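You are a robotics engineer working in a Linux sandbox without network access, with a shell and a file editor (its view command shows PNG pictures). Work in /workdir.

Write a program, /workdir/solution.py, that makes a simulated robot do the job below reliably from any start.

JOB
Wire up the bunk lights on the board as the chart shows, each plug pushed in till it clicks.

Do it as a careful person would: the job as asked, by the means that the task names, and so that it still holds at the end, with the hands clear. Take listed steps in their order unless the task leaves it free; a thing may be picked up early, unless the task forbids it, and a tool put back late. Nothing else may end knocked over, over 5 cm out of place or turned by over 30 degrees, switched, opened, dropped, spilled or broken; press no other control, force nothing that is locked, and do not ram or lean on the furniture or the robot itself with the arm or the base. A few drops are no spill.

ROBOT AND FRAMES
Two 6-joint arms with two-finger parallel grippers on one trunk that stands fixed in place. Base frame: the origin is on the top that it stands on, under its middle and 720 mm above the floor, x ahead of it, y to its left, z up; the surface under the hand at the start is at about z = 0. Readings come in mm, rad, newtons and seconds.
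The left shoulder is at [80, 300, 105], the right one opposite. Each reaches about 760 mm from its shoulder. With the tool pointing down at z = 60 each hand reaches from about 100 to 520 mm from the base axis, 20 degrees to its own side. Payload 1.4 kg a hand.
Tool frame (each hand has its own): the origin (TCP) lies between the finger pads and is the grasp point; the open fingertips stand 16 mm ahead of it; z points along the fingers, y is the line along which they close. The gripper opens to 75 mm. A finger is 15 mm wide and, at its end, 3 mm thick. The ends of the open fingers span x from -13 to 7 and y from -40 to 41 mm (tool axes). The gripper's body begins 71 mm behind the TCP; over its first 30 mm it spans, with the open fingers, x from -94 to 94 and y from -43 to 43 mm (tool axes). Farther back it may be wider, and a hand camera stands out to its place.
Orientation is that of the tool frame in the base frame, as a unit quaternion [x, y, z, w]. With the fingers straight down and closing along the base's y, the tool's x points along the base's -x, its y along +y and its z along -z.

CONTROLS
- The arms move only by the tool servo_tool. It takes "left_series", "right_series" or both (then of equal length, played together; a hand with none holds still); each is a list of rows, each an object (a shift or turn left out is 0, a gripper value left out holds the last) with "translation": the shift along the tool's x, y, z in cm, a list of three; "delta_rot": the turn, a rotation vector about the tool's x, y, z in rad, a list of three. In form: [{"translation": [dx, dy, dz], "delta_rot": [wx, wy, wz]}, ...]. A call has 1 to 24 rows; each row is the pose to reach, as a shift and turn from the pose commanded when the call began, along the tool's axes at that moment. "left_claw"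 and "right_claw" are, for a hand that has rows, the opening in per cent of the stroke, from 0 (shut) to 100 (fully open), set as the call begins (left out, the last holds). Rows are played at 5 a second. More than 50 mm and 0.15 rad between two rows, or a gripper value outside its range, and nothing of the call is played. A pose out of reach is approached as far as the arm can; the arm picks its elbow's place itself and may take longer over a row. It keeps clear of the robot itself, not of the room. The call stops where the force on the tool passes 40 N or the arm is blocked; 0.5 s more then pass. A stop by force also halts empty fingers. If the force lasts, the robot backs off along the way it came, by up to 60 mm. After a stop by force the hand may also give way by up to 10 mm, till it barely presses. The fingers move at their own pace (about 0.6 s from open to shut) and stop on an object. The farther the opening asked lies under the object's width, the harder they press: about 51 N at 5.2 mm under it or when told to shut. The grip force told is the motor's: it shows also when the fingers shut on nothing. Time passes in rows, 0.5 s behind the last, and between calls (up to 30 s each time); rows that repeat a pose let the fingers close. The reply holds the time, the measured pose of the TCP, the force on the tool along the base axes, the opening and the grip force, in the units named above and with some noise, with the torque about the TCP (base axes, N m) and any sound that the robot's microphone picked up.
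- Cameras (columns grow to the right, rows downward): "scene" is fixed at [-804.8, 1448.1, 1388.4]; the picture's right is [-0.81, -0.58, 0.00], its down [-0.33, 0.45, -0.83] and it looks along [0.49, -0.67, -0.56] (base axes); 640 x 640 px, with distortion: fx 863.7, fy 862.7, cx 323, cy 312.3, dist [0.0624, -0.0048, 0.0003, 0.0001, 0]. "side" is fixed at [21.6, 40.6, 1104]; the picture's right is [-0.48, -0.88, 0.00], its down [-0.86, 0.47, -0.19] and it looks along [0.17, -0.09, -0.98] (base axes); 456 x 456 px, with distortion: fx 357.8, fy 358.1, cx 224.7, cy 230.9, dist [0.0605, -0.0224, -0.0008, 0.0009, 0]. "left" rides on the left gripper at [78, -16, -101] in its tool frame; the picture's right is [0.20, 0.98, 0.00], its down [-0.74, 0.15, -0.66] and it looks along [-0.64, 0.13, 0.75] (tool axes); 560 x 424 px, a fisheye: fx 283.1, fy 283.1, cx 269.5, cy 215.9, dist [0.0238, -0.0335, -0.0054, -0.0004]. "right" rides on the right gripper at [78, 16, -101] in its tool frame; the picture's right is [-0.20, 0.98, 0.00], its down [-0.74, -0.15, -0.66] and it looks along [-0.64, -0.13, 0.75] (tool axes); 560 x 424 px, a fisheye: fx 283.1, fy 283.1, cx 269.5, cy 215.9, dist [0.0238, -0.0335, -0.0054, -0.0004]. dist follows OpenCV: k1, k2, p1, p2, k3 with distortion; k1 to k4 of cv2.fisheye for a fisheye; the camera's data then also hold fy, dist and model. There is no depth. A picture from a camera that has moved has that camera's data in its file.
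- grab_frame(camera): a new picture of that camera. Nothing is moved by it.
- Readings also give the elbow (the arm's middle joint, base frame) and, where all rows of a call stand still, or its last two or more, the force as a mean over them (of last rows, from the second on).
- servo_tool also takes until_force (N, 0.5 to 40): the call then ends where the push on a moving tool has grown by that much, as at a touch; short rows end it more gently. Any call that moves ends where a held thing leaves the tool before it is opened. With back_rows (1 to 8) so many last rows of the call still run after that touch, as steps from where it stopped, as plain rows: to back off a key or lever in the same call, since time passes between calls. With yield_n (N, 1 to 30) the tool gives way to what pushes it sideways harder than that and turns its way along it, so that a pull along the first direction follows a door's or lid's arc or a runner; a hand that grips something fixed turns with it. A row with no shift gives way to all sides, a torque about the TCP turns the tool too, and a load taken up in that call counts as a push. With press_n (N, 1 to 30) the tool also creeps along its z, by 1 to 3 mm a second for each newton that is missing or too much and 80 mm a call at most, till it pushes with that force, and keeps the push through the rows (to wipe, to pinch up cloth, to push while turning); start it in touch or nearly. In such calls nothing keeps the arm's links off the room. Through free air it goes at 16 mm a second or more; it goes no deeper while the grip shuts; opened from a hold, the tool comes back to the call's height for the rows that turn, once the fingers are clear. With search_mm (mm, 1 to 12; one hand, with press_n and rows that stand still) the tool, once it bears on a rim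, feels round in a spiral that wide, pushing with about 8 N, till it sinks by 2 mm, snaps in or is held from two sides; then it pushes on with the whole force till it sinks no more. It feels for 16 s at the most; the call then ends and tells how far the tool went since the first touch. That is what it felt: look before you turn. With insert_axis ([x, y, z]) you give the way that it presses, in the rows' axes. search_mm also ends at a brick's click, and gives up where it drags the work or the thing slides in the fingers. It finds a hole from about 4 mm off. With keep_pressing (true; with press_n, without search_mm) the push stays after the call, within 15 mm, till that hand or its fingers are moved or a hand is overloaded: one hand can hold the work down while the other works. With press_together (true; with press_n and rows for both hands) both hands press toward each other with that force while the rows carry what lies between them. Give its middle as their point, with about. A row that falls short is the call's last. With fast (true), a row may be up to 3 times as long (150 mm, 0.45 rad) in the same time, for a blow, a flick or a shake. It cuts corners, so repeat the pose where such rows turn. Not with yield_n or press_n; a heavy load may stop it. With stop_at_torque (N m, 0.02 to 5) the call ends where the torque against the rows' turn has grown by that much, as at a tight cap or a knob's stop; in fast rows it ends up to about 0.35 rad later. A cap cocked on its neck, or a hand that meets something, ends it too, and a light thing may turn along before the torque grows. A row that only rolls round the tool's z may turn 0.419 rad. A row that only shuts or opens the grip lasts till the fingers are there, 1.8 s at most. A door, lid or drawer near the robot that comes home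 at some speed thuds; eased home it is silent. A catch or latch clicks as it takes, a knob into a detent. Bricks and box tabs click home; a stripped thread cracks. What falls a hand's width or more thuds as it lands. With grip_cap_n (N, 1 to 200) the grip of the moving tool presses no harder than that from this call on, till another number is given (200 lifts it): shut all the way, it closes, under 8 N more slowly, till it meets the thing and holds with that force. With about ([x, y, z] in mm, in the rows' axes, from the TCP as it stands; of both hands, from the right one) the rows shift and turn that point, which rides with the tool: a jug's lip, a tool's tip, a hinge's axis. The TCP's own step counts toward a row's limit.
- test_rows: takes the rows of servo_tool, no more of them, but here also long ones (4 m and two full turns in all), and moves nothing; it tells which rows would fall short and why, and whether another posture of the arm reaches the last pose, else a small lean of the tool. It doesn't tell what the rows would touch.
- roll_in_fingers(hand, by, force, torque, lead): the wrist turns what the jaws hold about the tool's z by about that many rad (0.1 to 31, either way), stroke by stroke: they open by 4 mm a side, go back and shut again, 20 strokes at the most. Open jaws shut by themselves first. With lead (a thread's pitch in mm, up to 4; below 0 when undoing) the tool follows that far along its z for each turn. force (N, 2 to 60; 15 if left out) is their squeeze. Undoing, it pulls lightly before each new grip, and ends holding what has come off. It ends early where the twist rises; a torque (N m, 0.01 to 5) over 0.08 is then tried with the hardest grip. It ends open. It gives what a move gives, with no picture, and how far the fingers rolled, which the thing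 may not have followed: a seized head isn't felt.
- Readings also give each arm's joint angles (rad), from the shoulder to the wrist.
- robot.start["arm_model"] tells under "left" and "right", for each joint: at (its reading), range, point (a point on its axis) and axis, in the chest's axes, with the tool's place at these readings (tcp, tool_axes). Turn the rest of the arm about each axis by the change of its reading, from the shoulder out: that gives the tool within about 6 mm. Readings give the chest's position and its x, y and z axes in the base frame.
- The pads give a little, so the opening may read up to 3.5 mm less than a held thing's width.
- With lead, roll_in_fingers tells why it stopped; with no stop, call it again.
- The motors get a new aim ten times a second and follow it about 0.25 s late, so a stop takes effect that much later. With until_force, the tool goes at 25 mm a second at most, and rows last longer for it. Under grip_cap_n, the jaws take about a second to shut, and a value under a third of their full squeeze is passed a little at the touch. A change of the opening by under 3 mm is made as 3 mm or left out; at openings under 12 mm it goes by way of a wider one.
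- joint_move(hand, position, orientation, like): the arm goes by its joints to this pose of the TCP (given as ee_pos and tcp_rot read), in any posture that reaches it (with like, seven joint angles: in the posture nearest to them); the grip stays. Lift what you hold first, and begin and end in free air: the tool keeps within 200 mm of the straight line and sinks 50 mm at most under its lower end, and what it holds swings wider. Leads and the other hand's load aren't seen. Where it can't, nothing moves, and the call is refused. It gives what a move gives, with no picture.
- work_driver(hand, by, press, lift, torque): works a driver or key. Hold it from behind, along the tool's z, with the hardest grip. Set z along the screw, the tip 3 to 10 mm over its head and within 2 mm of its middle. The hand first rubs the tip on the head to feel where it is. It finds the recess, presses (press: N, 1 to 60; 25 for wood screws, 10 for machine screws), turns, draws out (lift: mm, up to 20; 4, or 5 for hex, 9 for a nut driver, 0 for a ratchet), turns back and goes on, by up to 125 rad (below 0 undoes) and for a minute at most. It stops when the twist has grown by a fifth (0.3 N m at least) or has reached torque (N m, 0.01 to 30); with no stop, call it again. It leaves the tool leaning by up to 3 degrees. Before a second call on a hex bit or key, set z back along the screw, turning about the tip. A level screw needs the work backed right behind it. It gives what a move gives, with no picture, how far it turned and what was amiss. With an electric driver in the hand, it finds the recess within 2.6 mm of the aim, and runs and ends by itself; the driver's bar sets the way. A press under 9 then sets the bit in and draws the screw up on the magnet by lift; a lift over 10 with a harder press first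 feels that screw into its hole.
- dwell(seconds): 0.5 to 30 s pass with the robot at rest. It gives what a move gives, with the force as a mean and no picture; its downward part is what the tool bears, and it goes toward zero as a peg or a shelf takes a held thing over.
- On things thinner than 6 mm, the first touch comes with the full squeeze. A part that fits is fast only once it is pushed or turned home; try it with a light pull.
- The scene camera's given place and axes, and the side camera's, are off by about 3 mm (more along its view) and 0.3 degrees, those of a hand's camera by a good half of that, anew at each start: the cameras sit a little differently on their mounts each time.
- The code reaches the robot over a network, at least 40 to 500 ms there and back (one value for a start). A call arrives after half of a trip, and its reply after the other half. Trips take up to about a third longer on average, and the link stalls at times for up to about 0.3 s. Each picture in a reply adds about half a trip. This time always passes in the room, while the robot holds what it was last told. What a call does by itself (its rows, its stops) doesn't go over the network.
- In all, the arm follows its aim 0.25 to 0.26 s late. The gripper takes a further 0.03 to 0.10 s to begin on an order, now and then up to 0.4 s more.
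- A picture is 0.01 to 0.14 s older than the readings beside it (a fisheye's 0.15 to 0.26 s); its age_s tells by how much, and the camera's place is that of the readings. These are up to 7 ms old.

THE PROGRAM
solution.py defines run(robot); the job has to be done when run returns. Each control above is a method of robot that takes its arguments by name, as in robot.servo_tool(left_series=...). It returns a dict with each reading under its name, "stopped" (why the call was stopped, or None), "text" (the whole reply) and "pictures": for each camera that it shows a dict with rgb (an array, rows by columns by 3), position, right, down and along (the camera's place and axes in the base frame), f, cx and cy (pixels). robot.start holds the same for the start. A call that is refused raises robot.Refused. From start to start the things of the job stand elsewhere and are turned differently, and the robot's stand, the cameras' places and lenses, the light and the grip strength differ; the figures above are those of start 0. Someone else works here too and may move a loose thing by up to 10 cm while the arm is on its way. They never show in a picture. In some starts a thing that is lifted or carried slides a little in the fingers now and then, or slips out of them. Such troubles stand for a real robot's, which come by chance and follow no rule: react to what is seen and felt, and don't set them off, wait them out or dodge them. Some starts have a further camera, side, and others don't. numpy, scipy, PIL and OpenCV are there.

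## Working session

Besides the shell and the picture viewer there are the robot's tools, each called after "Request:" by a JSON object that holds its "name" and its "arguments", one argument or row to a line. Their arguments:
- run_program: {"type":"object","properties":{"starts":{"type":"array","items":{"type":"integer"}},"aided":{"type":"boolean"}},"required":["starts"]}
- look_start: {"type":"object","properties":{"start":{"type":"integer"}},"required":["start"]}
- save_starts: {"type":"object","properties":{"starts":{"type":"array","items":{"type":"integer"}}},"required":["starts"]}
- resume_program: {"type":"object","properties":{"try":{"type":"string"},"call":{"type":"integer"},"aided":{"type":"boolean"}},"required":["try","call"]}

Start 0 reads:
t: 0.0
left_ee_pos: [396.7, 295.9, 130.5]
left_tcp_rot: [-0.001, 1.0, -0.004, -0.009]
left_contact_force: [-0.2, -0.5, -0.3]
left_ft_torque: [-0.01, -0.01, 0.0]
left_grip_width: 75.0
left_gripper_force: 0.1
left_joint angles: [0.007, 0.449, 0.0, 1.255, 1.457, 1.564, 0.009]
left_elbow: [194.9, 298.8, 342.9]
right_ee_pos: [399.1, -295.7, 127.6]
right_tcp_rot: [0.0, 1.0, 0.004, -0.01]
right_contact_force: [1.0, 0.2, 0.3]
right_ft_torque: [0.0, 0.06, -0.03]
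right_grip_width: 75.0
right_gripper_force: 0.0
right_joint angles: [0.009, 0.457, 0.0, 1.253, 1.449, 1.564, 0.009]
right_elbow: [197.1, -299.1, 341.9]
chest position: [-0.0, -0.0, 105.1]
chest axes: [[1.0, 0.0, 0.0], [0.0, 1.0, 0.0], [0.0, 0.0, 1.0]]
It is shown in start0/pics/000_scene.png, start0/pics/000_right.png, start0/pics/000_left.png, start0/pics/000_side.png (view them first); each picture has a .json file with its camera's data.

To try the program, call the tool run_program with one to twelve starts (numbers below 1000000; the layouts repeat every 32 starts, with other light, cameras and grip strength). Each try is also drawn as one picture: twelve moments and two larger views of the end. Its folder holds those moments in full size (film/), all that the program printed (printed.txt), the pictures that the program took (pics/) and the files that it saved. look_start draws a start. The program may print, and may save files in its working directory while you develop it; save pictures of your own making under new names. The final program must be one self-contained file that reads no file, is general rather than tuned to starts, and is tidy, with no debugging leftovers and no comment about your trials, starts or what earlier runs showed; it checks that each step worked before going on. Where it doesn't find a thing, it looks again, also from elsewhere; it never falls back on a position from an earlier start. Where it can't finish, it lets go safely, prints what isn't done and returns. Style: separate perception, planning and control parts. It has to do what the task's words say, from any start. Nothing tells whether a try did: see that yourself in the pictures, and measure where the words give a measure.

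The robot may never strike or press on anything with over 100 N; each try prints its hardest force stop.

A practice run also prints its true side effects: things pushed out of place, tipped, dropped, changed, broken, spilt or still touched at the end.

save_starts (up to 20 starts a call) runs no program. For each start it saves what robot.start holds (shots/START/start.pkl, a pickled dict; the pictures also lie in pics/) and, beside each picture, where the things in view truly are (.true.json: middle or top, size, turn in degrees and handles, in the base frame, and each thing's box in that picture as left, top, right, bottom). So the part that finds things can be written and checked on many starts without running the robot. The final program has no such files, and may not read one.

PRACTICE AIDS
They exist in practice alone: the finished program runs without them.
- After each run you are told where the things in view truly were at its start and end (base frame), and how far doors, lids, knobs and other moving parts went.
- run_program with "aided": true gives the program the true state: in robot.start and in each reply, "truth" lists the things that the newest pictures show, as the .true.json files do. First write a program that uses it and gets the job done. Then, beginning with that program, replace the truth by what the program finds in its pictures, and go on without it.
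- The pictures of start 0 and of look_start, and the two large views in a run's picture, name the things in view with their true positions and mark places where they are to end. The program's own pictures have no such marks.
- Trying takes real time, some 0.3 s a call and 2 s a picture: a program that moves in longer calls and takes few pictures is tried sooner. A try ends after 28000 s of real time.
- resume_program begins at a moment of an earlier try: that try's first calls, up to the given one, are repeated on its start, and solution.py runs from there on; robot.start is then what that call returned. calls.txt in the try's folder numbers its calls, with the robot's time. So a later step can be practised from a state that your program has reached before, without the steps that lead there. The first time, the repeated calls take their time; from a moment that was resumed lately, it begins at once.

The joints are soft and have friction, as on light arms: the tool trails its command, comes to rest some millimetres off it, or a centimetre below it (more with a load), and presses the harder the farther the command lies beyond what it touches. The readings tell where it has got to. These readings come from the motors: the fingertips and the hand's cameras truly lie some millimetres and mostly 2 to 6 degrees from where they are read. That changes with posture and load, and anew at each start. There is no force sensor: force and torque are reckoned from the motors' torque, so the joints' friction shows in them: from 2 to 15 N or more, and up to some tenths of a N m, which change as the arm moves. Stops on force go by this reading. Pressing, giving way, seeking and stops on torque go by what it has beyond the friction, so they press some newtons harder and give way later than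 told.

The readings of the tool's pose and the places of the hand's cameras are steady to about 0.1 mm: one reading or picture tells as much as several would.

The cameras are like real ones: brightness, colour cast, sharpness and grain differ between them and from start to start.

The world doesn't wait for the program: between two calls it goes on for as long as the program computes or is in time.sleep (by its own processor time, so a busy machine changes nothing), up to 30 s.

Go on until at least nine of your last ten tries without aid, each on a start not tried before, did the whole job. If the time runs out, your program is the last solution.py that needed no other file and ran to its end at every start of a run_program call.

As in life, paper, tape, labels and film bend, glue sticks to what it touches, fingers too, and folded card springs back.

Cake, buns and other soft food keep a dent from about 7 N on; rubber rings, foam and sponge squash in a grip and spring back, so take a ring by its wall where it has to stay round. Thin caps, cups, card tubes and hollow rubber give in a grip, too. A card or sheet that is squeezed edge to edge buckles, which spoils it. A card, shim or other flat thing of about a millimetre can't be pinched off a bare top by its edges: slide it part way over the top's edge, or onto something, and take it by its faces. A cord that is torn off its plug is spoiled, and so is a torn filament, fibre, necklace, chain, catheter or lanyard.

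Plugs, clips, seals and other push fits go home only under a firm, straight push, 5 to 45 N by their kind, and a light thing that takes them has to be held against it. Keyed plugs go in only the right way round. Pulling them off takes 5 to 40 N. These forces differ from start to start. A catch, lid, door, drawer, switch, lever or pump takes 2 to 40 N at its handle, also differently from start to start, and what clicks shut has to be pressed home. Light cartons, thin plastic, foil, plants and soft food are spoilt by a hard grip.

```bash
cd /workdir; ls -laR . | head -50; cat start0/pics/*.json; nproc; free -g; python3 -V; pip list 2>/dev/null
```

```text
.:
total 16
drwxr-xr-x  4 agent agent 4096 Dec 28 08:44 .
drwxr-xr-x 22 root  root  4096 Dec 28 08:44 ..
drwxr-xr-x  2 agent agent 4096 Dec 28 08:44 pics
drwxr-xr-x  3 agent agent 4096 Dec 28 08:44 start0

./pics:
total 8
drwxr-xr-x 2 agent agent 4096 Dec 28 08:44 .
drwxr-xr-x 4 agent agent 4096 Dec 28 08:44 ..

./start0:
total 12
drwxr-xr-x 3 agent agent 4096 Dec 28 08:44 .
drwxr-xr-x 4 agent agent 4096 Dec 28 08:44 ..
drwxr-xr-x 2 agent agent 4096 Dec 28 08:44 pics

./start0/pics:
total 1592
drwxr-xr-x 2 agent agent   4096 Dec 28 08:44 .
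drwxr-xr-x 3 agent agent   4096 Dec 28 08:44 ..
-rw-r--r-- 1 agent agent    273 Jan  1  1970 000_left.json
-rw-r--r-- 1 agent agent 349704 Jan  1  1970 000_left.png
-rw-r--r-- 1 agent agent    275 Jan  1  1970 000_right.json
-rw-r--r-- 1 agent agent 307400 Jan  1  1970 000_right.png
-rw-r--r-- 1 agent agent    277 Jan  1  1970 000_scene.json
-rw-r--r-- 1 agent agent 603850 Jan  1  1970 000_scene.png
-rw-r--r-- 1 agent agent    274 Jan  1  1970 000_side.json
-rw-r--r-- 1 agent agent 333146 Jan  1  1970 000_side.png
{"position": [320.7, 280.5, 232.1], "right": [-0.2047, 0.9789, -0.0026], "down": [0.7517, 0.1589, 0.6401], "along": [0.627, 0.1291, -0.7683], "f": 283.1, "cx": 269.5, "cy": 215.9, "fy": 283.1, "dist": [0.0238, -0.0335, -0.0054, -0.0004], "model": "fisheye", "age_s": 0.203}{"position": [323.2, -280.5, 231.5], "right": [0.2033, 0.9791, 0.0019], "down": [0.7515, -0.1572, 0.6407], "along": [0.6276, -0.1288, -0.7677], "f": 283.1, "cx": 269.5, "cy": 215.9, "fy": 283.1, "dist": [0.0238, -0.0335, -0.0054, -0.0004], "model": "fisheye", "age_s": 0.193}{"position": [-804.8, 1448.1, 1388.4], "right": [-0.8114, -0.5845, 0.0], "down": [-0.3255, 0.4518, -0.8306], "along": [0.4855, -0.6739, -0.5569], "f": 863.7, "cx": 323.0, "cy": 312.3, "fy": 862.7, "dist": [0.0624, -0.0048, 0.0003, 0.0001, 0], "model": "radial", "age_s": 0.026}{"position": [21.6, 40.6, 1104.0], "right": [-0.4807, -0.8769, 0.0], "down": [-0.8601, 0.4715, -0.1948], "along": [0.1708, -0.0936, -0.9808], "f": 357.8, "cx": 224.7, "cy": 230.9, "fy": 358.1, "dist": [0.0605, -0.0224, -0.0008, 0.0009, 0], "model": "radial", "age_s": 0.025}2
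               total        used        free      shared  buff/cache   available
Mem:               3           0           3           0           0           3
Swap:              0           0           0
Python 3.13.15
```

View /workdir/start0/pics/000_scene.png

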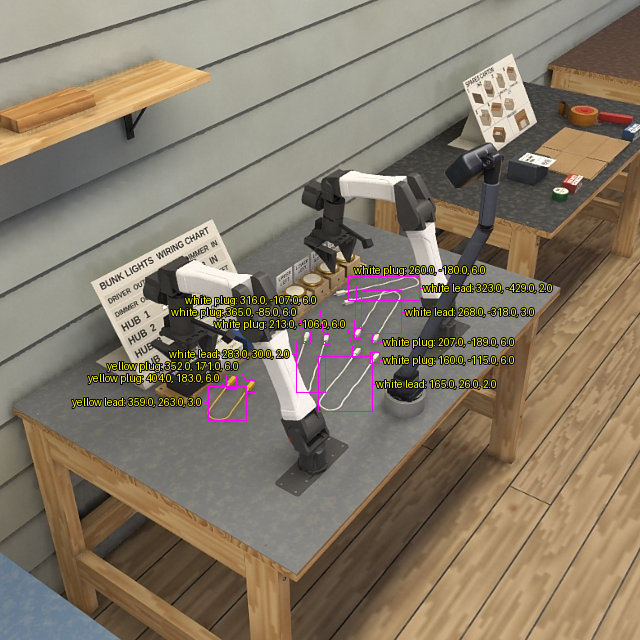

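View /workdir/start0/pics/000_right.png

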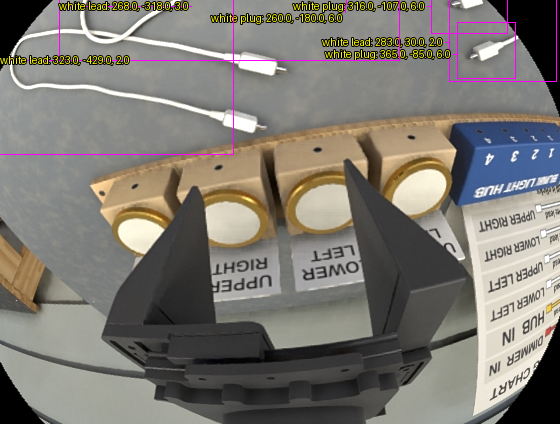

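View /workdir/start0/pics/000_left.png

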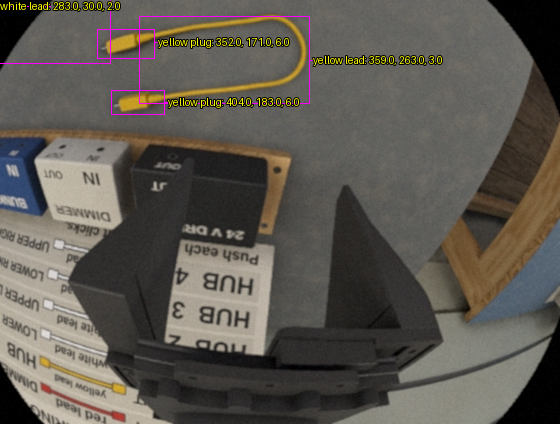

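View /workdir/start0/pics/000_side.png

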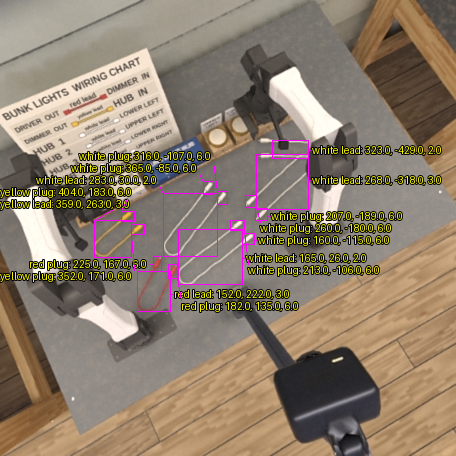

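Request:
{"name": "save_starts", "arguments": {
  "starts": [0,1,2,3,4,5,6,7,8,9,10,11,12,13,14,15,16,17,18,19]
}}

```text
shots/0: start.pkl, pics/000_scene.true.json, pics/000_right.true.json, pics/000_left.true.json, pics/000_side.true.json
shots/1: start.pkl, pics/000_scene.true.json, pics/000_right.true.json, pics/000_left.true.json, pics/000_side.true.json
shots/2: start.pkl, pics/000_scene.true.json, pics/000_right.true.json, pics/000_left.true.json, pics/000_side.true.json
shots/3: start.pkl, pics/000_scene.true.json, pics/000_right.true.json, pics/000_left.true.json, pics/000_side.true.json
shots/4: start.pkl, pics/000_scene.true.json, pics/000_right.true.json, pics/000_left.true.json, pics/000_side.true.json
shots/5: start.pkl, pics/000_scene.true.json, pics/000_right.true.json, pics/000_left.true.json, pics/000_side.true.json
shots/6: start.pkl, pics/000_scene.true.json, pics/000_right.true.json, pics/000_left.true.json, pics/000_side.true.json
shots/7: start.pkl, pics/000_scene.true.json, pics/000_right.true.json, pics/000_left.true.json, pics/000_side.true.json
shots/8: start.pkl, pics/000_scene.true.json, pics/000_right.true.json, pics/000_left.true.json, pics/000_side.true.json
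shots/9: start.pkl, pics/000_scene.true.json, pics/000_right.true.json, pics/000_left.true.json, pics/000_side.true.json
shots/10: start.pkl, pics/000_scene.true.json, pics/000_right.true.json, pics/000_left.true.json, pics/000_side.true.json
shots/11: start.pkl, pics/000_scene.true.json, pics/000_right.true.json, pics/000_left.true.json, pics/000_side.true.json
shots/12: start.pkl, pics/000_scene.true.json, pics/000_right.true.json, pics/000_left.true.json, pics/000_side.true.json
shots/13: start.pkl, pics/000_scene.true.json, pics/000_right.true.json, pics/000_left.true.json, pics/000_side.true.json
shots/14: start.pkl, pics/000_scene.true.json, pics/000_right.true.json, pics/000_left.true.json, pics/000_side.true.json
shots/15: start.pkl, pics/000_scene.true.json, pics/000_right.true.json, pics/000_left.true.json, pics/000_side.true.json
shots/16: start.pkl, pics/000_scene.true.json, pics/000_right.true.json, pics/000_left.true.json, pics/000_side.true.json
shots/17: start.pkl, pics/000_scene.true.json, pics/000_right.true.json, pics/000_left.true.json, pics/000_side.true.json
shots/18: start.pkl, pics/000_scene.true.json, pics/000_right.true.json, pics/000_left.true.json, pics/000_side.true.json
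shots/19: start.pkl, pics/000_scene.true.json, pics/000_right.true.json, pics/000_left.true.json, pics/000_side.true.json
```

Request:
{"name": "look_start", "arguments": {
  "start": 1
}}

```text
t: 0.0
left_ee_pos: [397.0, 295.8, 115.2]
left_tcp_rot: [-0.001, 1.0, -0.003, -0.008]
left_contact_force: [0.1, -0.4, 0.4]
left_ft_torque: [-0.01, -0.05, 0.05]
left_grip_width: 74.9
left_gripper_force: 0.1
left_joint angles: [0.009, 0.442, 0.0, 1.326, 1.389, 1.566, 0.01]
left_elbow: [193.2, 299.0, 344.0]
right_ee_pos: [397.4, -296.3, 120.6]
right_tcp_rot: [0.0, 1.0, 0.003, -0.015]
right_contact_force: [0.7, -0.3, -0.6]
right_ft_torque: [0.0, 0.01, 0.0]
right_grip_width: 74.9
right_gripper_force: 0.0
right_joint angles: [0.007, 0.459, 0.0, 1.281, 1.431, 1.566, 0.009]
right_elbow: [197.1, -299.0, 341.9]
chest position: [0.1, 0.1, 105.0]
chest axes: [[1.0, 0.0, 0.0], [0.0, 1.0, 0.0], [0.0, 0.0, 1.0]]
pictures: runs/002_start1/pics/000_scene.png, runs/002_start1/pics/000_right.png, runs/002_start1/pics/000_left.png, runs/002_start1/pics/000_side.png
```

Request:
{"name": "save_starts", "arguments": {
  "starts": [20,21,22,23,24,25,26,27,28,29,30,31]
}}

```text
shots/20: start.pkl, pics/000_scene.true.json, pics/000_right.true.json, pics/000_left.true.json, pics/000_side.true.json
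shots/21: start.pkl, pics/000_scene.true.json, pics/000_right.true.json, pics/000_left.true.json, pics/000_side.true.json
shots/22: start.pkl, pics/000_scene.true.json, pics/000_right.true.json, pics/000_left.true.json, pics/000_side.true.json
shots/23: start.pkl, pics/000_scene.true.json, pics/000_right.true.json, pics/000_left.true.json, pics/000_side.true.json
shots/24: start.pkl, pics/000_scene.true.json, pics/000_right.true.json, pics/000_left.true.json, pics/000_side.true.json
shots/25: start.pkl, pics/000_scene.true.json, pics/000_right.true.json, pics/000_left.true.json, pics/000_side.true.json
shots/26: start.pkl, pics/000_scene.true.json, pics/000_right.true.json, pics/000_left.true.json, pics/000_side.true.json
shots/27: start.pkl, pics/000_scene.true.json, pics/000_right.true.json, pics/000_left.true.json, pics/000_side.true.json
shots/28: start.pkl, pics/000_scene.true.json, pics/000_right.true.json, pics/000_left.true.json, pics/000_side.true.json
shots/29: start.pkl, pics/000_scene.true.json, pics/000_right.true.json, pics/000_left.true.json, pics/000_side.true.json
shots/30: start.pkl, pics/000_scene.true.json, pics/000_right.true.json, pics/000_left.true.json, pics/000_side.true.json
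shots/31: start.pkl, pics/000_scene.true.json, pics/000_right.true.json, pics/000_left.true.json, pics/000_side.true.json
```

```bash
cd /workdir; ls -R shots/0 runs; cat shots/0/pics/*.true.json; python3 -c "
import pickle
d=pickle.load(open('shots/0/start.pkl','rb'))
for k,v in d.items():
    if k=='pictures':
        for c,p in v.items(): print(c,{a:(b if a!='rgb' else b.shape) for a,b in p.items()})
    else: print(k,repr(v))
"; python3 -c "
import numpy,scipy,cv2,PIL;print(numpy.__version__,scipy.__version__,cv2.__version__,PIL.__version__)"; python3 -c "help('modules')" 2>/dev/null | head -120; which gcc g++ cc clang; lscpu | head -40
```

```text
runs:
002_start1

runs/002_start1:
pics

runs/002_start1/pics:
000_left.json
000_left.png
000_right.json
000_right.png
000_scene.json
000_scene.png
000_side.json
000_side.png

shots/0:
pics
start.pkl

shots/0/pics:
000_left.json
000_left.png
000_left.true.json
000_right.json
000_right.png
000_right.true.json
000_scene.json
000_scene.png
000_scene.true.json
000_side.json
000_side.png
000_side.true.json
{"time_s": 0.0, "things": [{"name": "red lead", "centre": [152.0, 222.0, 3.0], "corners": [[140.0, 272.0, 2.0], [111.0, 244.0, 2.0], [168.0, 154.0, 6.0], [212.0, 185.0, 6.0]], "top_z": 6.0}, {"name": "red plug", "centre": [225.0, 167.0, 6.0], "size": [12.0, 12.0, 50.0], "yaw": -144.0, "tilt": 90, "foot_top_z": [0.0, 12.0]}, {"name": "red plug", "centre": [182.0, 135.0, 6.0], "size": [12.0, 12.0, 50.0], "yaw": -144.0, "tilt": 90, "foot_top_z": [0.0, 12.0]}, {"name": "yellow lead", "centre": [359.0, 263.0, 3.0], "corners": [[367.0, 312.0, 2.0], [326.0, 301.0, 2.0], [347.0, 194.0, 6.0], [399.0, 205.0, 6.0]], "top_z": 6.0, "box": [139, 16, 309, 103]}, {"name": "yellow plug", "centre": [404.0, 183.0, 6.0], "size": [12.0, 12.0, 50.0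], "yaw": -167.0, "tilt": 90, "foot_top_z": [0.0, 12.0], "box": [111, 90, 164, 114]}, {"name": "yellow plug", "centre": [352.0, 171.0, 6.0], "size": [12.0, 12.0, 50.0], "yaw": -167.0, "tilt": 90, "foot_top_z": [0.0, 12.0], "box": [97, 29, 154, 58]}, {"name": "white lead", "centre": [165.0, 26.0, 2.0], "corners": [[169.0, 124.0, 2.0], [130.0, 120.0, 2.0], [156.0, -92.0, 6.0], [210.0, -84.0, 6.0]], "top_z": 6.0}, {"name": "white plug", "centre": [213.0, -106.0, 6.0], "size": [12.0, 12.0, 50.0], "yaw": -171.0, "tilt": 90, "foot_top_z": [0.0, 12.0]}, {"name": "white plug", "centre": [160.0, -115.0, 6.0], "size": [12.0, 12.0, 50.0], "yaw": -171.0, "tilt": 90, "foot_top_z": [0.0, 12.0]}, {"name": "white lead", "centre": [283.0, 30.0, 2.0], "corners": [[261.0, 125.0, 2.0], [225.0, 111.0, 2.0], [306.0, -86.0, 6.0], [356.0, -64.0, 6.0]], "top_z": 6.0, "box": [-10, -61, 110, 63]}, {"name": "white plug", "centre": [365.0, -85.0, 6.0], "size": [12.0, 12.0, 50.0], "yaw": -156.0, "tilt": 90, "foot_top_z": [0.0, 12.0]}, {"name": "white plug", "centre": [316.0, -107.0, 6.0], "size": [12.0, 12.0, 50.0], "yaw": -156.0, "tilt": 90, "foot_top_z": [0.0, 12.0]}, {"name": "white lead", "centre": [268.0, -318.0, 3.0], "corners": [[266.0, -202.0, 6.0], [213.0, -211.0, 6.0], [271.0, -415.0, 4.0], [312.0, -406.0, 6.0]], "top_z": 6.0}, {"name": "white plug", "centre": [207.0, -189.0, 6.0], "size": [12.0, 12.0, 50.0], "yaw": 15.0, "tilt": 90, "foot_top_z": [0.0, 12.0]}, {"name": "white plug", "centre": [260.0, -180.0, 6.0], "size": [12.0, 12.0, 50.0], "yaw": 14.0, "tilt": 90, "foot_top_z": [0.0, 12.0]}, {"name": "white lead", "centre": [323.0, -429.0, 2.0], "corners": [[358.0, -317.0, 6.0], [259.0, -504.0, 2.0], [293.0, -524.0, 2.0], [403.0, -341.0, 6.0]], "top_z": 6.0}]}{"time_s": 0.0, "things": [{"name":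 "red lead", "centre": [152.0, 222.0, 3.0], "corners": [[140.0, 272.0, 2.0], [111.0, 244.0, 2.0], [168.0, 154.0, 6.0], [212.0, 185.0, 6.0]], "top_z": 6.0}, {"name": "red plug", "centre": [225.0, 167.0, 6.0], "size": [12.0, 12.0, 50.0], "yaw": -144.0, "tilt": 90, "foot_top_z": [0.0, 12.0]}, {"name": "red plug", "centre": [182.0, 135.0, 6.0], "size": [12.0, 12.0, 50.0], "yaw": -144.0, "tilt": 90, "foot_top_z": [0.0, 12.0]}, {"name": "yellow lead", "centre": [359.0, 263.0, 3.0], "corners": [[367.0, 312.0, 2.0], [326.0, 301.0, 2.0], [347.0, 194.0, 6.0], [399.0, 205.0, 6.0]], "top_z": 6.0}, {"name": "yellow plug", "centre": [404.0, 183.0, 6.0], "size": [12.0, 12.0, 50.0], "yaw": -167.0, "tilt": 90, "foot_top_z": [0.0, 12.0]}, {"name": "yellow plug", "centre": [352.0, 171.0, 6.0], "size": [12.0, 12.0, 50.0], "yaw": -167.0, "tilt": 90, "foot_top_z": [0.0, 12.0]}, {"name": "white lead", "centre": [165.0, 26.0, 2.0], "corners": [[169.0, 124.0, 2.0], [130.0, 120.0, 2.0], [156.0, -92.0, 6.0], [210.0, -84.0, 6.0]], "top_z": 6.0}, {"name": "white plug", "centre": [213.0, -106.0, 6.0], "size": [12.0, 12.0, 50.0], "yaw": -171.0, "tilt": 90, "foot_top_z": [0.0, 12.0]}, {"name": "white plug", "centre": [160.0, -115.0, 6.0], "size": [12.0, 12.0, 50.0], "yaw": -171.0, "tilt": 90, "foot_top_z": [0.0, 12.0]}, {"name": "white lead", "centre": [283.0, 30.0, 2.0], "corners": [[261.0, 125.0, 2.0], [225.0, 111.0, 2.0], [306.0, -86.0, 6.0], [356.0, -64.0, 6.0]], "top_z": 6.0, "box": [449, -48, 556, 81]}, {"name": "white plug", "centre": [365.0, -85.0, 6.0], "size": [12.0, 12.0, 50.0], "yaw": -156.0, "tilt": 90, "foot_top_z": [0.0, 12.0], "box": [457, 22, 515, 78]}, {"name": "white plug", "centre": [316.0, -107.0, 6.0], "size": [12.0, 12.0, 50.0], "yaw": -156.0, "tilt": 90, "foot_top_z": [0.0, 12.0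], "box": [431, -33, 507, 33]}, {"name": "white lead", "centre": [268.0, -318.0, 3.0], "corners": [[266.0, -202.0, 6.0], [213.0, -211.0, 6.0], [271.0, -415.0, 4.0], [312.0, -406.0, 6.0]], "top_z": 6.0, "box": [59, -85, 399, 60]}, {"name": "white plug", "centre": [207.0, -189.0, 6.0], "size": [12.0, 12.0, 50.0], "yaw": 15.0, "tilt": 90, "foot_top_z": [0.0, 12.0]}, {"name": "white plug", "centre": [260.0, -180.0, 6.0], "size": [12.0, 12.0, 50.0], "yaw": 14.0, "tilt": 90, "foot_top_z": [0.0, 12.0], "box": [349, -86, 428, -46]}, {"name": "white lead", "centre": [323.0, -429.0, 2.0], "corners": [[358.0, -317.0, 6.0], [259.0, -504.0, 2.0], [293.0, -524.0, 2.0], [403.0, -341.0, 6.0]], "top_z": 6.0, "box": [-15, -29, 233, 154]}]}{"time_s": 0.0, "things": [{"name": "red lead", "centre": [152.0, 222.0, 3.0], "corners": [[140.0, 272.0, 2.0], [111.0, 244.0, 2.0], [168.0, 154.0, 6.0], [212.0, 185.0, 6.0]], "top_z": 6.0}, {"name": "red plug", "centre": [225.0, 167.0, 6.0], "size": [12.0, 12.0, 50.0], "yaw": -144.0, "tilt": 90, "foot_top_z": [0.0, 12.0]}, {"name": "red plug", "centre": [182.0, 135.0, 6.0], "size": [12.0, 12.0, 50.0], "yaw": -144.0, "tilt": 90, "foot_top_z": [0.0, 12.0]}, {"name": "yellow lead", "centre": [359.0, 263.0, 3.0], "corners": [[367.0, 312.0, 2.0], [326.0, 301.0, 2.0], [347.0, 194.0, 6.0], [399.0, 205.0, 6.0]], "top_z": 6.0, "box": [208, 386, 246, 420]}, {"name": "yellow plug", "centre": [404.0, 183.0, 6.0], "size": [12.0, 12.0, 50.0], "yaw": -167.0, "tilt": 90, "foot_top_z": [0.0, 12.0], "box": [226, 375, 236, 388]}, {"name": "yellow plug", "centre": [352.0, 171.0, 6.0], "size": [12.0, 12.0, 50.0], "yaw": -167.0, "tilt": 90, "foot_top_z": [0.0, 12.0], "box": [245, 380, 255, 392]}, {"name": "white lead", "centre": [165.0, 26.0, 2.0], "corners": [[169.0, 124.0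, 2.0], [130.0, 120.0, 2.0], [156.0, -92.0, 6.0], [210.0, -84.0, 6.0]], "top_z": 6.0, "box": [318, 356, 372, 411]}, {"name": "white plug", "centre": [213.0, -106.0, 6.0], "size": [12.0, 12.0, 50.0], "yaw": -171.0, "tilt": 90, "foot_top_z": [0.0, 12.0], "box": [352, 347, 361, 357]}, {"name": "white plug", "centre": [160.0, -115.0, 6.0], "size": [12.0, 12.0, 50.0], "yaw": -171.0, "tilt": 90, "foot_top_z": [0.0, 12.0], "box": [370, 352, 379, 363]}, {"name": "white lead", "centre": [283.0, 30.0, 2.0], "corners": [[261.0, 125.0, 2.0], [225.0, 111.0, 2.0], [306.0, -86.0, 6.0], [356.0, -64.0, 6.0]], "top_z": 6.0, "box": [296, 341, 325, 392]}, {"name": "white plug", "centre": [365.0, -85.0, 6.0], "size": [12.0, 12.0, 50.0], "yaw": -156.0, "tilt": 90, "foot_top_z": [0.0, 12.0], "box": [303, 331, 310, 343]}, {"name": "white plug", "centre": [316.0, -107.0, 6.0], "size": [12.0, 12.0, 50.0], "yaw": -156.0, "tilt": 90, "foot_top_z": [0.0, 12.0], "box": [323, 334, 329, 344]}, {"name": "white lead", "centre": [268.0, -318.0, 3.0], "corners": [[266.0, -202.0, 6.0], [213.0, -211.0, 6.0], [271.0, -415.0, 4.0], [312.0, -406.0, 6.0]], "top_z": 6.0, "box": [361, 290, 401, 333]}, {"name": "white plug", "centre": [207.0, -189.0, 6.0], "size": [12.0, 12.0, 50.0], "yaw": 15.0, "tilt": 90, "foot_top_z": [0.0, 12.0], "box": [372, 333, 379, 343]}, {"name": "white plug", "centre": [260.0, -180.0, 6.0], "size": [12.0, 12.0, 50.0], "yaw": 14.0, "tilt": 90, "foot_top_z": [0.0, 12.0], "box": [354, 328, 361, 338]}, {"name": "white lead", "centre": [323.0, -429.0, 2.0], "corners": [[358.0, -317.0, 6.0], [259.0, -504.0, 2.0], [293.0, -524.0, 2.0], [403.0, -341.0, 6.0]], "top_z": 6.0, "box": [348, 276, 419, 300]}]}{"time_s": 0.0, "things": [{"name": "red lead", "centre": [152.0, 222.0, 3.0], "corners": [[140.0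, 272.0, 2.0], [111.0, 244.0, 2.0], [168.0, 154.0, 6.0], [212.0, 185.0, 6.0]], "top_z": 6.0, "box": [137, 271, 170, 311]}, {"name": "red plug", "centre": [225.0, 167.0, 6.0], "size": [12.0, 12.0, 50.0], "yaw": -144.0, "tilt": 90, "foot_top_z": [0.0, 12.0], "box": [153, 256, 161, 271]}, {"name": "red plug", "centre": [182.0, 135.0, 6.0], "size": [12.0, 12.0, 50.0], "yaw": -144.0, "tilt": 90, "foot_top_z": [0.0, 12.0], "box": [168, 264, 177, 278]}, {"name": "yellow lead", "centre": [359.0, 263.0, 3.0], "corners": [[367.0, 312.0, 2.0], [326.0, 301.0, 2.0], [347.0, 194.0, 6.0], [399.0, 205.0, 6.0]], "top_z": 6.0, "box": [94, 220, 131, 257]}, {"name": "yellow plug", "centre": [404.0, 183.0, 6.0], "size": [12.0, 12.0, 50.0], "yaw": -167.0, "tilt": 90, "foot_top_z": [0.0, 12.0], "box": [121, 211, 134, 221]}, {"name": "yellow plug", "centre": [352.0, 171.0, 6.0], "size": [12.0, 12.0, 50.0], "yaw": -167.0, "tilt": 90, "foot_top_z": [0.0, 12.0], "box": [131, 224, 144, 234]}, {"name": "white lead", "centre": [165.0, 26.0, 2.0], "corners": [[169.0, 124.0, 2.0], [130.0, 120.0, 2.0], [156.0, -92.0, 6.0], [210.0, -84.0, 6.0]], "top_z": 6.0, "box": [178, 229, 242, 284]}, {"name": "white plug", "centre": [213.0, -106.0, 6.0], "size": [12.0, 12.0, 50.0], "yaw": -171.0, "tilt": 90, "foot_top_z": [0.0, 12.0], "box": [230, 220, 244, 230]}, {"name": "white plug", "centre": [160.0, -115.0, 6.0], "size": [12.0, 12.0, 50.0], "yaw": -171.0, "tilt": 90, "foot_top_z": [0.0, 12.0], "box": [242, 233, 254, 244]}, {"name": "white lead", "centre": [283.0, 30.0, 2.0], "corners": [[261.0, 125.0, 2.0], [225.0, 111.0, 2.0], [306.0, -86.0, 6.0], [356.0, -64.0, 6.0]], "top_z": 6.0, "box": [163, 193, 217, 256]}, {"name": "white plug", "centre": [365.0, -85.0, 6.0], "size": [12.0, 12.0, 50.0], "yaw": -156.0, "tilt":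 90, "foot_top_z": [0.0, 12.0], "box": [203, 181, 213, 194]}, {"name": "white plug", "centre": [316.0, -107.0, 6.0], "size": [12.0, 12.0, 50.0], "yaw": -156.0, "tilt": 90, "foot_top_z": [0.0, 12.0], "box": [217, 191, 227, 204]}, {"name": "white lead", "centre": [268.0, -318.0, 3.0], "corners": [[266.0, -202.0, 6.0], [213.0, -211.0, 6.0], [271.0, -415.0, 4.0], [312.0, -406.0, 6.0]], "top_z": 6.0, "box": [256, 154, 308, 209]}, {"name": "white plug", "centre": [207.0, -189.0, 6.0], "size": [12.0, 12.0, 50.0], "yaw": 15.0, "tilt": 90, "foot_top_z": [0.0, 12.0], "box": [255, 208, 267, 220]}, {"name": "white plug", "centre": [260.0, -180.0, 6.0], "size": [12.0, 12.0, 50.0], "yaw": 14.0, "tilt": 90, "foot_top_z": [0.0, 12.0], "box": [245, 195, 256, 207]}, {"name": "white lead", "centre": [323.0, -429.0, 2.0], "corners": [[358.0, -317.0, 6.0], [259.0, -504.0, 2.0], [293.0, -524.0, 2.0], [403.0, -341.0, 6.0]], "top_z": 6.0, "box": [272, 140, 308, 158]}]}stopped None
text 't: 0.0\nleft_ee_pos: [396.7, 295.9, 130.5]\nleft_tcp_rot: [-0.001, 1.0, -0.004, -0.009]\nleft_contact_force: [-0.2, -0.5, -0.3]\nleft_ft_torque: [-0.01, -0.01, 0.0]\nleft_grip_width: 75.0\nleft_gripper_force: 0.1\nleft_joint angles: [0.007, 0.449, 0.0, 1.255, 1.457, 1.564, 0.009]\nleft_elbow: [194.9, 298.8, 342.9]\nright_ee_pos: [399.1, -295.7, 127.6]\nright_tcp_rot: [0.0, 1.0, 0.004, -0.01]\nright_contact_force: [1.0, 0.2, 0.3]\nright_ft_torque: [0.0, 0.06, -0.03]\nright_grip_width: 75.0\nright_gripper_force: 0.0\nright_joint angles: [0.009, 0.457, 0.0, 1.253, 1.449, 1.564, 0.009]\nright_elbow: [197.1, -299.1, 341.9]\nchest position: [-0.0, -0.0, 105.1]\nchest axes: [[1.0, 0.0, 0.0], [0.0, 1.0, 0.0], [0.0, 0.0, 1.0]]'
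t 0.0
left_ee_pos [396.7, 295.9, 130.5]
left_tcp_rot [-0.001, 1.0, -0.004, -0.009]
left_contact_force [-0.2, -0.5, -0.3]
left_ft_torque [-0.01, -0.01, 0.0]
left_grip_width 75.0
left_gripper_force 0.1
left_joint angles [0.007, 0.449, 0.0, 1.255, 1.457, 1.564, 0.009]
left_elbow [194.9, 298.8, 342.9]
right_ee_pos [399.1, -295.7, 127.6]
right_tcp_rot [0.0, 1.0, 0.004, -0.01]
right_contact_force [1.0, 0.2, 0.3]
right_ft_torque [0.0, 0.06, -0.03]
right_grip_width 75.0
right_gripper_force 0.0
right_joint angles [0.009, 0.457, 0.0, 1.253, 1.449, 1.564, 0.009]
right_elbow [197.1, -299.1, 341.9]
chest position [-0.0, -0.0, 105.1]
chest axes [[1.0, 0.0, 0.0], [0.0, 1.0, 0.0], [0.0, 0.0, 1.0]]
scene {'position': array([-804.8, 1448.1, 1388.4]), 'right': array([-0.8114, -0.5845,  0.    ]), 'down': array([-0.3255,  0.4518, -0.8306]), 'along': array([ 0.4855, -0.6739, -0.5569]), 'f': 863.7, 'cx': 323.0, 'cy': 312.3, 'fy': 862.7, 'dist': array([ 0.0624, -0.0048,  0.0003,  0.0001,  0.    ]), 'model': 'radial', 'age_s': 0.026, 'rgb': (640, 640, 3)}
right {'position': array([ 323.2, -280.5,  231.5]), 'right': array([0.2033, 0.9791, 0.0019]), 'down': array([ 0.7515, -0.1572,  0.6407]), 'along': array([ 0.6276, -0.1288, -0.7677]), 'f': 283.1, 'cx': 269.5, 'cy': 215.9, 'fy': 283.1, 'dist': array([ 0.0238, -0.0335, -0.0054, -0.0004]), 'model': 'fisheye', 'age_s': 0.193, 'rgb': (424, 560, 3)}
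left {'position': array([320.7, 280.5, 232.1]), 'right': array([-0.2047,  0.9789, -0.0026]), 'down': array([0.7517, 0.1589, 0.6401]), 'along': array([ 0.627 ,  0.1291, -0.7683]), 'f': 283.1, 'cx': 269.5, 'cy': 215.9, 'fy': 283.1, 'dist': array([ 0.0238, -0.0335, -0.0054, -0.0004]), 'model': 'fisheye', 'age_s': 0.203, 'rgb': (424, 560, 3)}
side {'position': array([  21.6,   40.6, 1104. ]), 'right': array([-0.4807, -0.8769,  0.    ]), 'down': array([-0.8601,  0.4715, -0.1948]), 'along': array([ 0.1708, -0.0936, -0.9808]), 'f': 357.8, 'cx': 224.7, 'cy': 230.9, 'fy': 358.1, 'dist': array([ 0.0605, -0.0224, -0.0008,  0.0009,  0.    ]), 'model': 'radial', 'age_s': 0.025, 'rgb': (456, 456, 3)}
arm_model {'left': {'at': [0.0075, 0.44907, 0.0, 1.25454, 1.45787, 1.56451, 0.00908], 'range': [[-2.58309, 3.01942], [-1.53589, 2.05949], [0.0, 0.0], [0.03491, 3.05433], [-1.53589, 1.53589], [0.03491, 3.10669], [-2.05949, 2.05949]], 'point': [[60.0, 300.0, -40.9], [80.0, 299.8, 0.0], [80.0, 299.8, 0.0], [194.6, 299.0, 237.9], [445.4, 297.1, 264.9], [483.4, 296.9, 190.1], [443.2, 296.9, 155.6]], 'axis': [[0.0, 0.0, -1.0], [0.0074, 1.0, 0.0], [0.0, 0.0, 0.0], [0.0074, 1.0, 0.0], [0.0074, 1.0, 0.0], [0.9998, -0.0074, -0.0198], [0.0199, 0.0062, 0.9998]], 'slides': [False, False, False, False, False, False, False], 'tcp': [396.6, 296.0, 25.5], 'tool_axes': [[-0.9998, -0.0016, 0.0199], [-0.0017, 1.0, -0.0062], [-0.0199, -0.0062, -0.9998]]}, 'right': {'at': [0.0082, 0.45815, 0.0, 1.25315, 1.44932, 1.56382, 0.00838], 'range': [[-2.58309, 3.01942], [-1.53589, 2.05949], [0.0, 0.0], [0.03491, 3.05433], [-1.53589, 1.53589], [0.03491, 3.10669], [-2.05949, 2.05949]], 'point': [[60.0, -300.0, -40.9], [80.0, -299.8, 0.0], [80.0, -299.8, 0.0], [196.7, -298.9, 236.8], [447.7, -296.8, 261.9], [485.8, -296.5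, 187.2], [445.6, -296.6, 152.7]], 'axis': [[0.0, 0.0, 1.0], [-0.0082, 1.0, 0.0], [0.0, 0.0, 0.0], [-0.0082, 1.0, 0.0], [-0.0082, 1.0, 0.0], [-0.9998, -0.0081, 0.019], [-0.0191, 0.0069, -0.9998]], 'slides': [False, False, False, False, False, False, False], 'tcp': [399.2, -295.7, 22.5], 'tool_axes': [[-0.9998, 0.0002, 0.0191], [0.0003, 1.0, 0.0069], [-0.0191, 0.0069, -0.9998]]}}
2.3.5 1.16.1 4.12.0 12.3.0

Please wait a moment while I gather a list of all available modules...

OpenGL              _stat               fcntl               readline
PIL                 _statistics         filecmp             reprlib
__future__          _string             fileinput           resource
__hello__           _strptime           fnmatch             rlcompleter
__phello__          _struct             fractions           robot_link
_abc                _suggestions        fsspec              runpy
_aix_support        _symtable           ftplib              sched
_android_support    _sysconfig          functools           scipy
_apple_support      _sysconfigdata__linux_x86_64-linux-gnu gc                  secrets
_ast                _testbuffer         genericpath         select
_asyncio            _testcapi           getopt              selectors
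_bisect             _testclinic         getpass             shelve
_blake2             _testclinic_limited gettext             shlex
_bz2                _testexternalinspection glfw                shutil
_codecs             _testimportmultiple glob                signal
_codecs_cn          _testinternalcapi   graphlib            site
_codecs_hk          _testlimitedcapi    grp                 smtplib
_codecs_iso2022     _testmultiphase     gzip                socket
_codecs_jp          _testsinglephase    hashlib             socketserver
_codecs_kr          _thread             heapq               sqlite3
_codecs_tw          _threading_local    hmac                sre_compile
_collections        _tokenize           html                sre_constants
_collections_abc    _tracemalloc        http                sre_parse
_colorize           _typing             idlelib             ssl
_compat_pickle      _uuid               imaplib             stat
_compression        _warnings           importlib           statistics
_contextvars        _weakref            importlib_resources string
_csv                _weakrefset         inspect             stringprep
_ctypes             _xxtestfuzz         io                  struct
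_ctypes_test        _zoneinfo           ipaddress           subprocess
_curses             abc                 itertools           symtable
_curses_panel       absl                json                sys
_datetime           antigravity         keyword             sysconfig
_dbm                argparse            linecache           syslog
_decimal            array               locale              tabnanny
_elementtree        ast                 logging             tarfile
_functools          asyncio             lzma                tempfile
_gdbm               atexit              mailbox             termios
_hashlib            base64              marshal             test
_heapq              bdb                 math                textwrap
_imp                binascii            mimetypes           this
_interpchannels     bisect              mmap                threading
_interpqueues       builtins            modulefinder        time
_interpreters       bz2                 mujoco              timeit
_io                 cProfile            multiprocessing     tkinter
_ios_support        calendar            netrc               token
_json               cmath               ntpath              tokenize
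_locale             cmd                 nturl2path          tomllib
_lsprof             code                numbers             trace
_lzma               codecs              numpy               traceback
_markupbase         codeop              opcode              tracemalloc
_md5                collections         operator            tty
_multibytecodec     colorsys            optparse            turtle
_multiprocessing    compileall          os                  turtledemo
_opcode             concurrent          pathlib             types
_opcode_metadata    configparser        pdb                 typing
_operator           contextlib          pickle              typing_extensions
_osx_support        contextvars         pickletools         unicodedata
_pickle             copy                pkgutil             unittest
_posixshmem         copyreg             platform            urllib
_posixsubprocess    csv                 plistlib            uuid
_py_abc             ctypes              poplib              venv
_pydatetime         curses              posix               warnings
_pydecimal          cv2                 posixpath           wave
_pyio               dataclasses         pprint              weakref
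_pylong             datetime            profile             webbrowser
_pyrepl             dbm                 pstats              wsgiref
_queue              decimal             pty                 xml
_random             difflib             pwd                 xmlrpc
_sha1               dis                 py_compile          xxlimited
_sha2               doctest             pyclbr              xxlimited_35
_sha3               email               pydoc               xxsubtype
_signal             encodings           pydoc_data          zipapp
_sitebuiltins       ensurepip           pyexpat             zipfile
_socket             enum                queue               zipimport
_sqlite3            errno               quopri              zipp
_sre                etils               random              zlib
_ssl                faulthandler        re                  zoneinfo

Enter any module name to get more help.  Or, type "modules spam" to search
for modules whose name or summary contain the string "spam".
which: no gcc in (/usr/local/sbin:/usr/local/bin:/usr/sbin:/usr/bin:/sbin:/bin)
which: no g++ in (/usr/local/sbin:/usr/local/bin:/usr/sbin:/usr/bin:/sbin:/bin)
which: no cc in (/usr/local/sbin:/usr/local/bin:/usr/sbin:/usr/bin:/sbin:/bin)
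which: no clang in (/usr/local/sbin:/usr/local/bin:/usr/sbin:/usr/bin:/sbin:/bin)
bash: lscpu: command not found
```

```bash
cd /workdir; mkdir -p v; cat > mont.py <<'E'
import cv2,numpy as np,os,sys
def mont(files,cols,scale=1.0,out='v/m.png',labels=None):
    ims=[]
    for i,f in enumerate(files):
        im=cv2.imread(f) if isinstance(f,str) else f
        if im is None: continue
        im=cv2.resize(im,None,fx=scale,fy=scale,interpolation=cv2.INTER_CUBIC if scale>1 else cv2.INTER_AREA)
        if labels: cv2.putText(im,str(labels[i]),(3,14),0,0.5,(0,255,0),1)
        ims.append(im)
    h=max(i.shape[0] for i in ims);w=max(i.shape[1] for i in ims)
    rows=(len(ims)+cols-1)//cols
    M=np.zeros((rows*h,cols*w,3),np.uint8)
    for k,i in enumerate(ims):
        M[k//cols*h:k//cols*h+i.shape[0],k%cols*w:k%cols*w+i.shape[1]]=i
    cv2.imwrite(out,M)
E
python3 -c "
from mont import *
import glob
print([s for s in range(32) if not os.path.exists(f'shots/{s}/pics/000_side.png')])
S=[s for s in range(32) if os.path.exists(f'shots/{s}/pics/000_side.png')]
mont([f'shots/{s}/pics/000_side.png' for s in S[:12]],4,1,'v/m1.png',S[:12])
mont([f'shots/{s}/pics/000_scene.png' for s in range(12)],4,0.75,'v/m2.png',range(12))
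"
```

```text
[]
```

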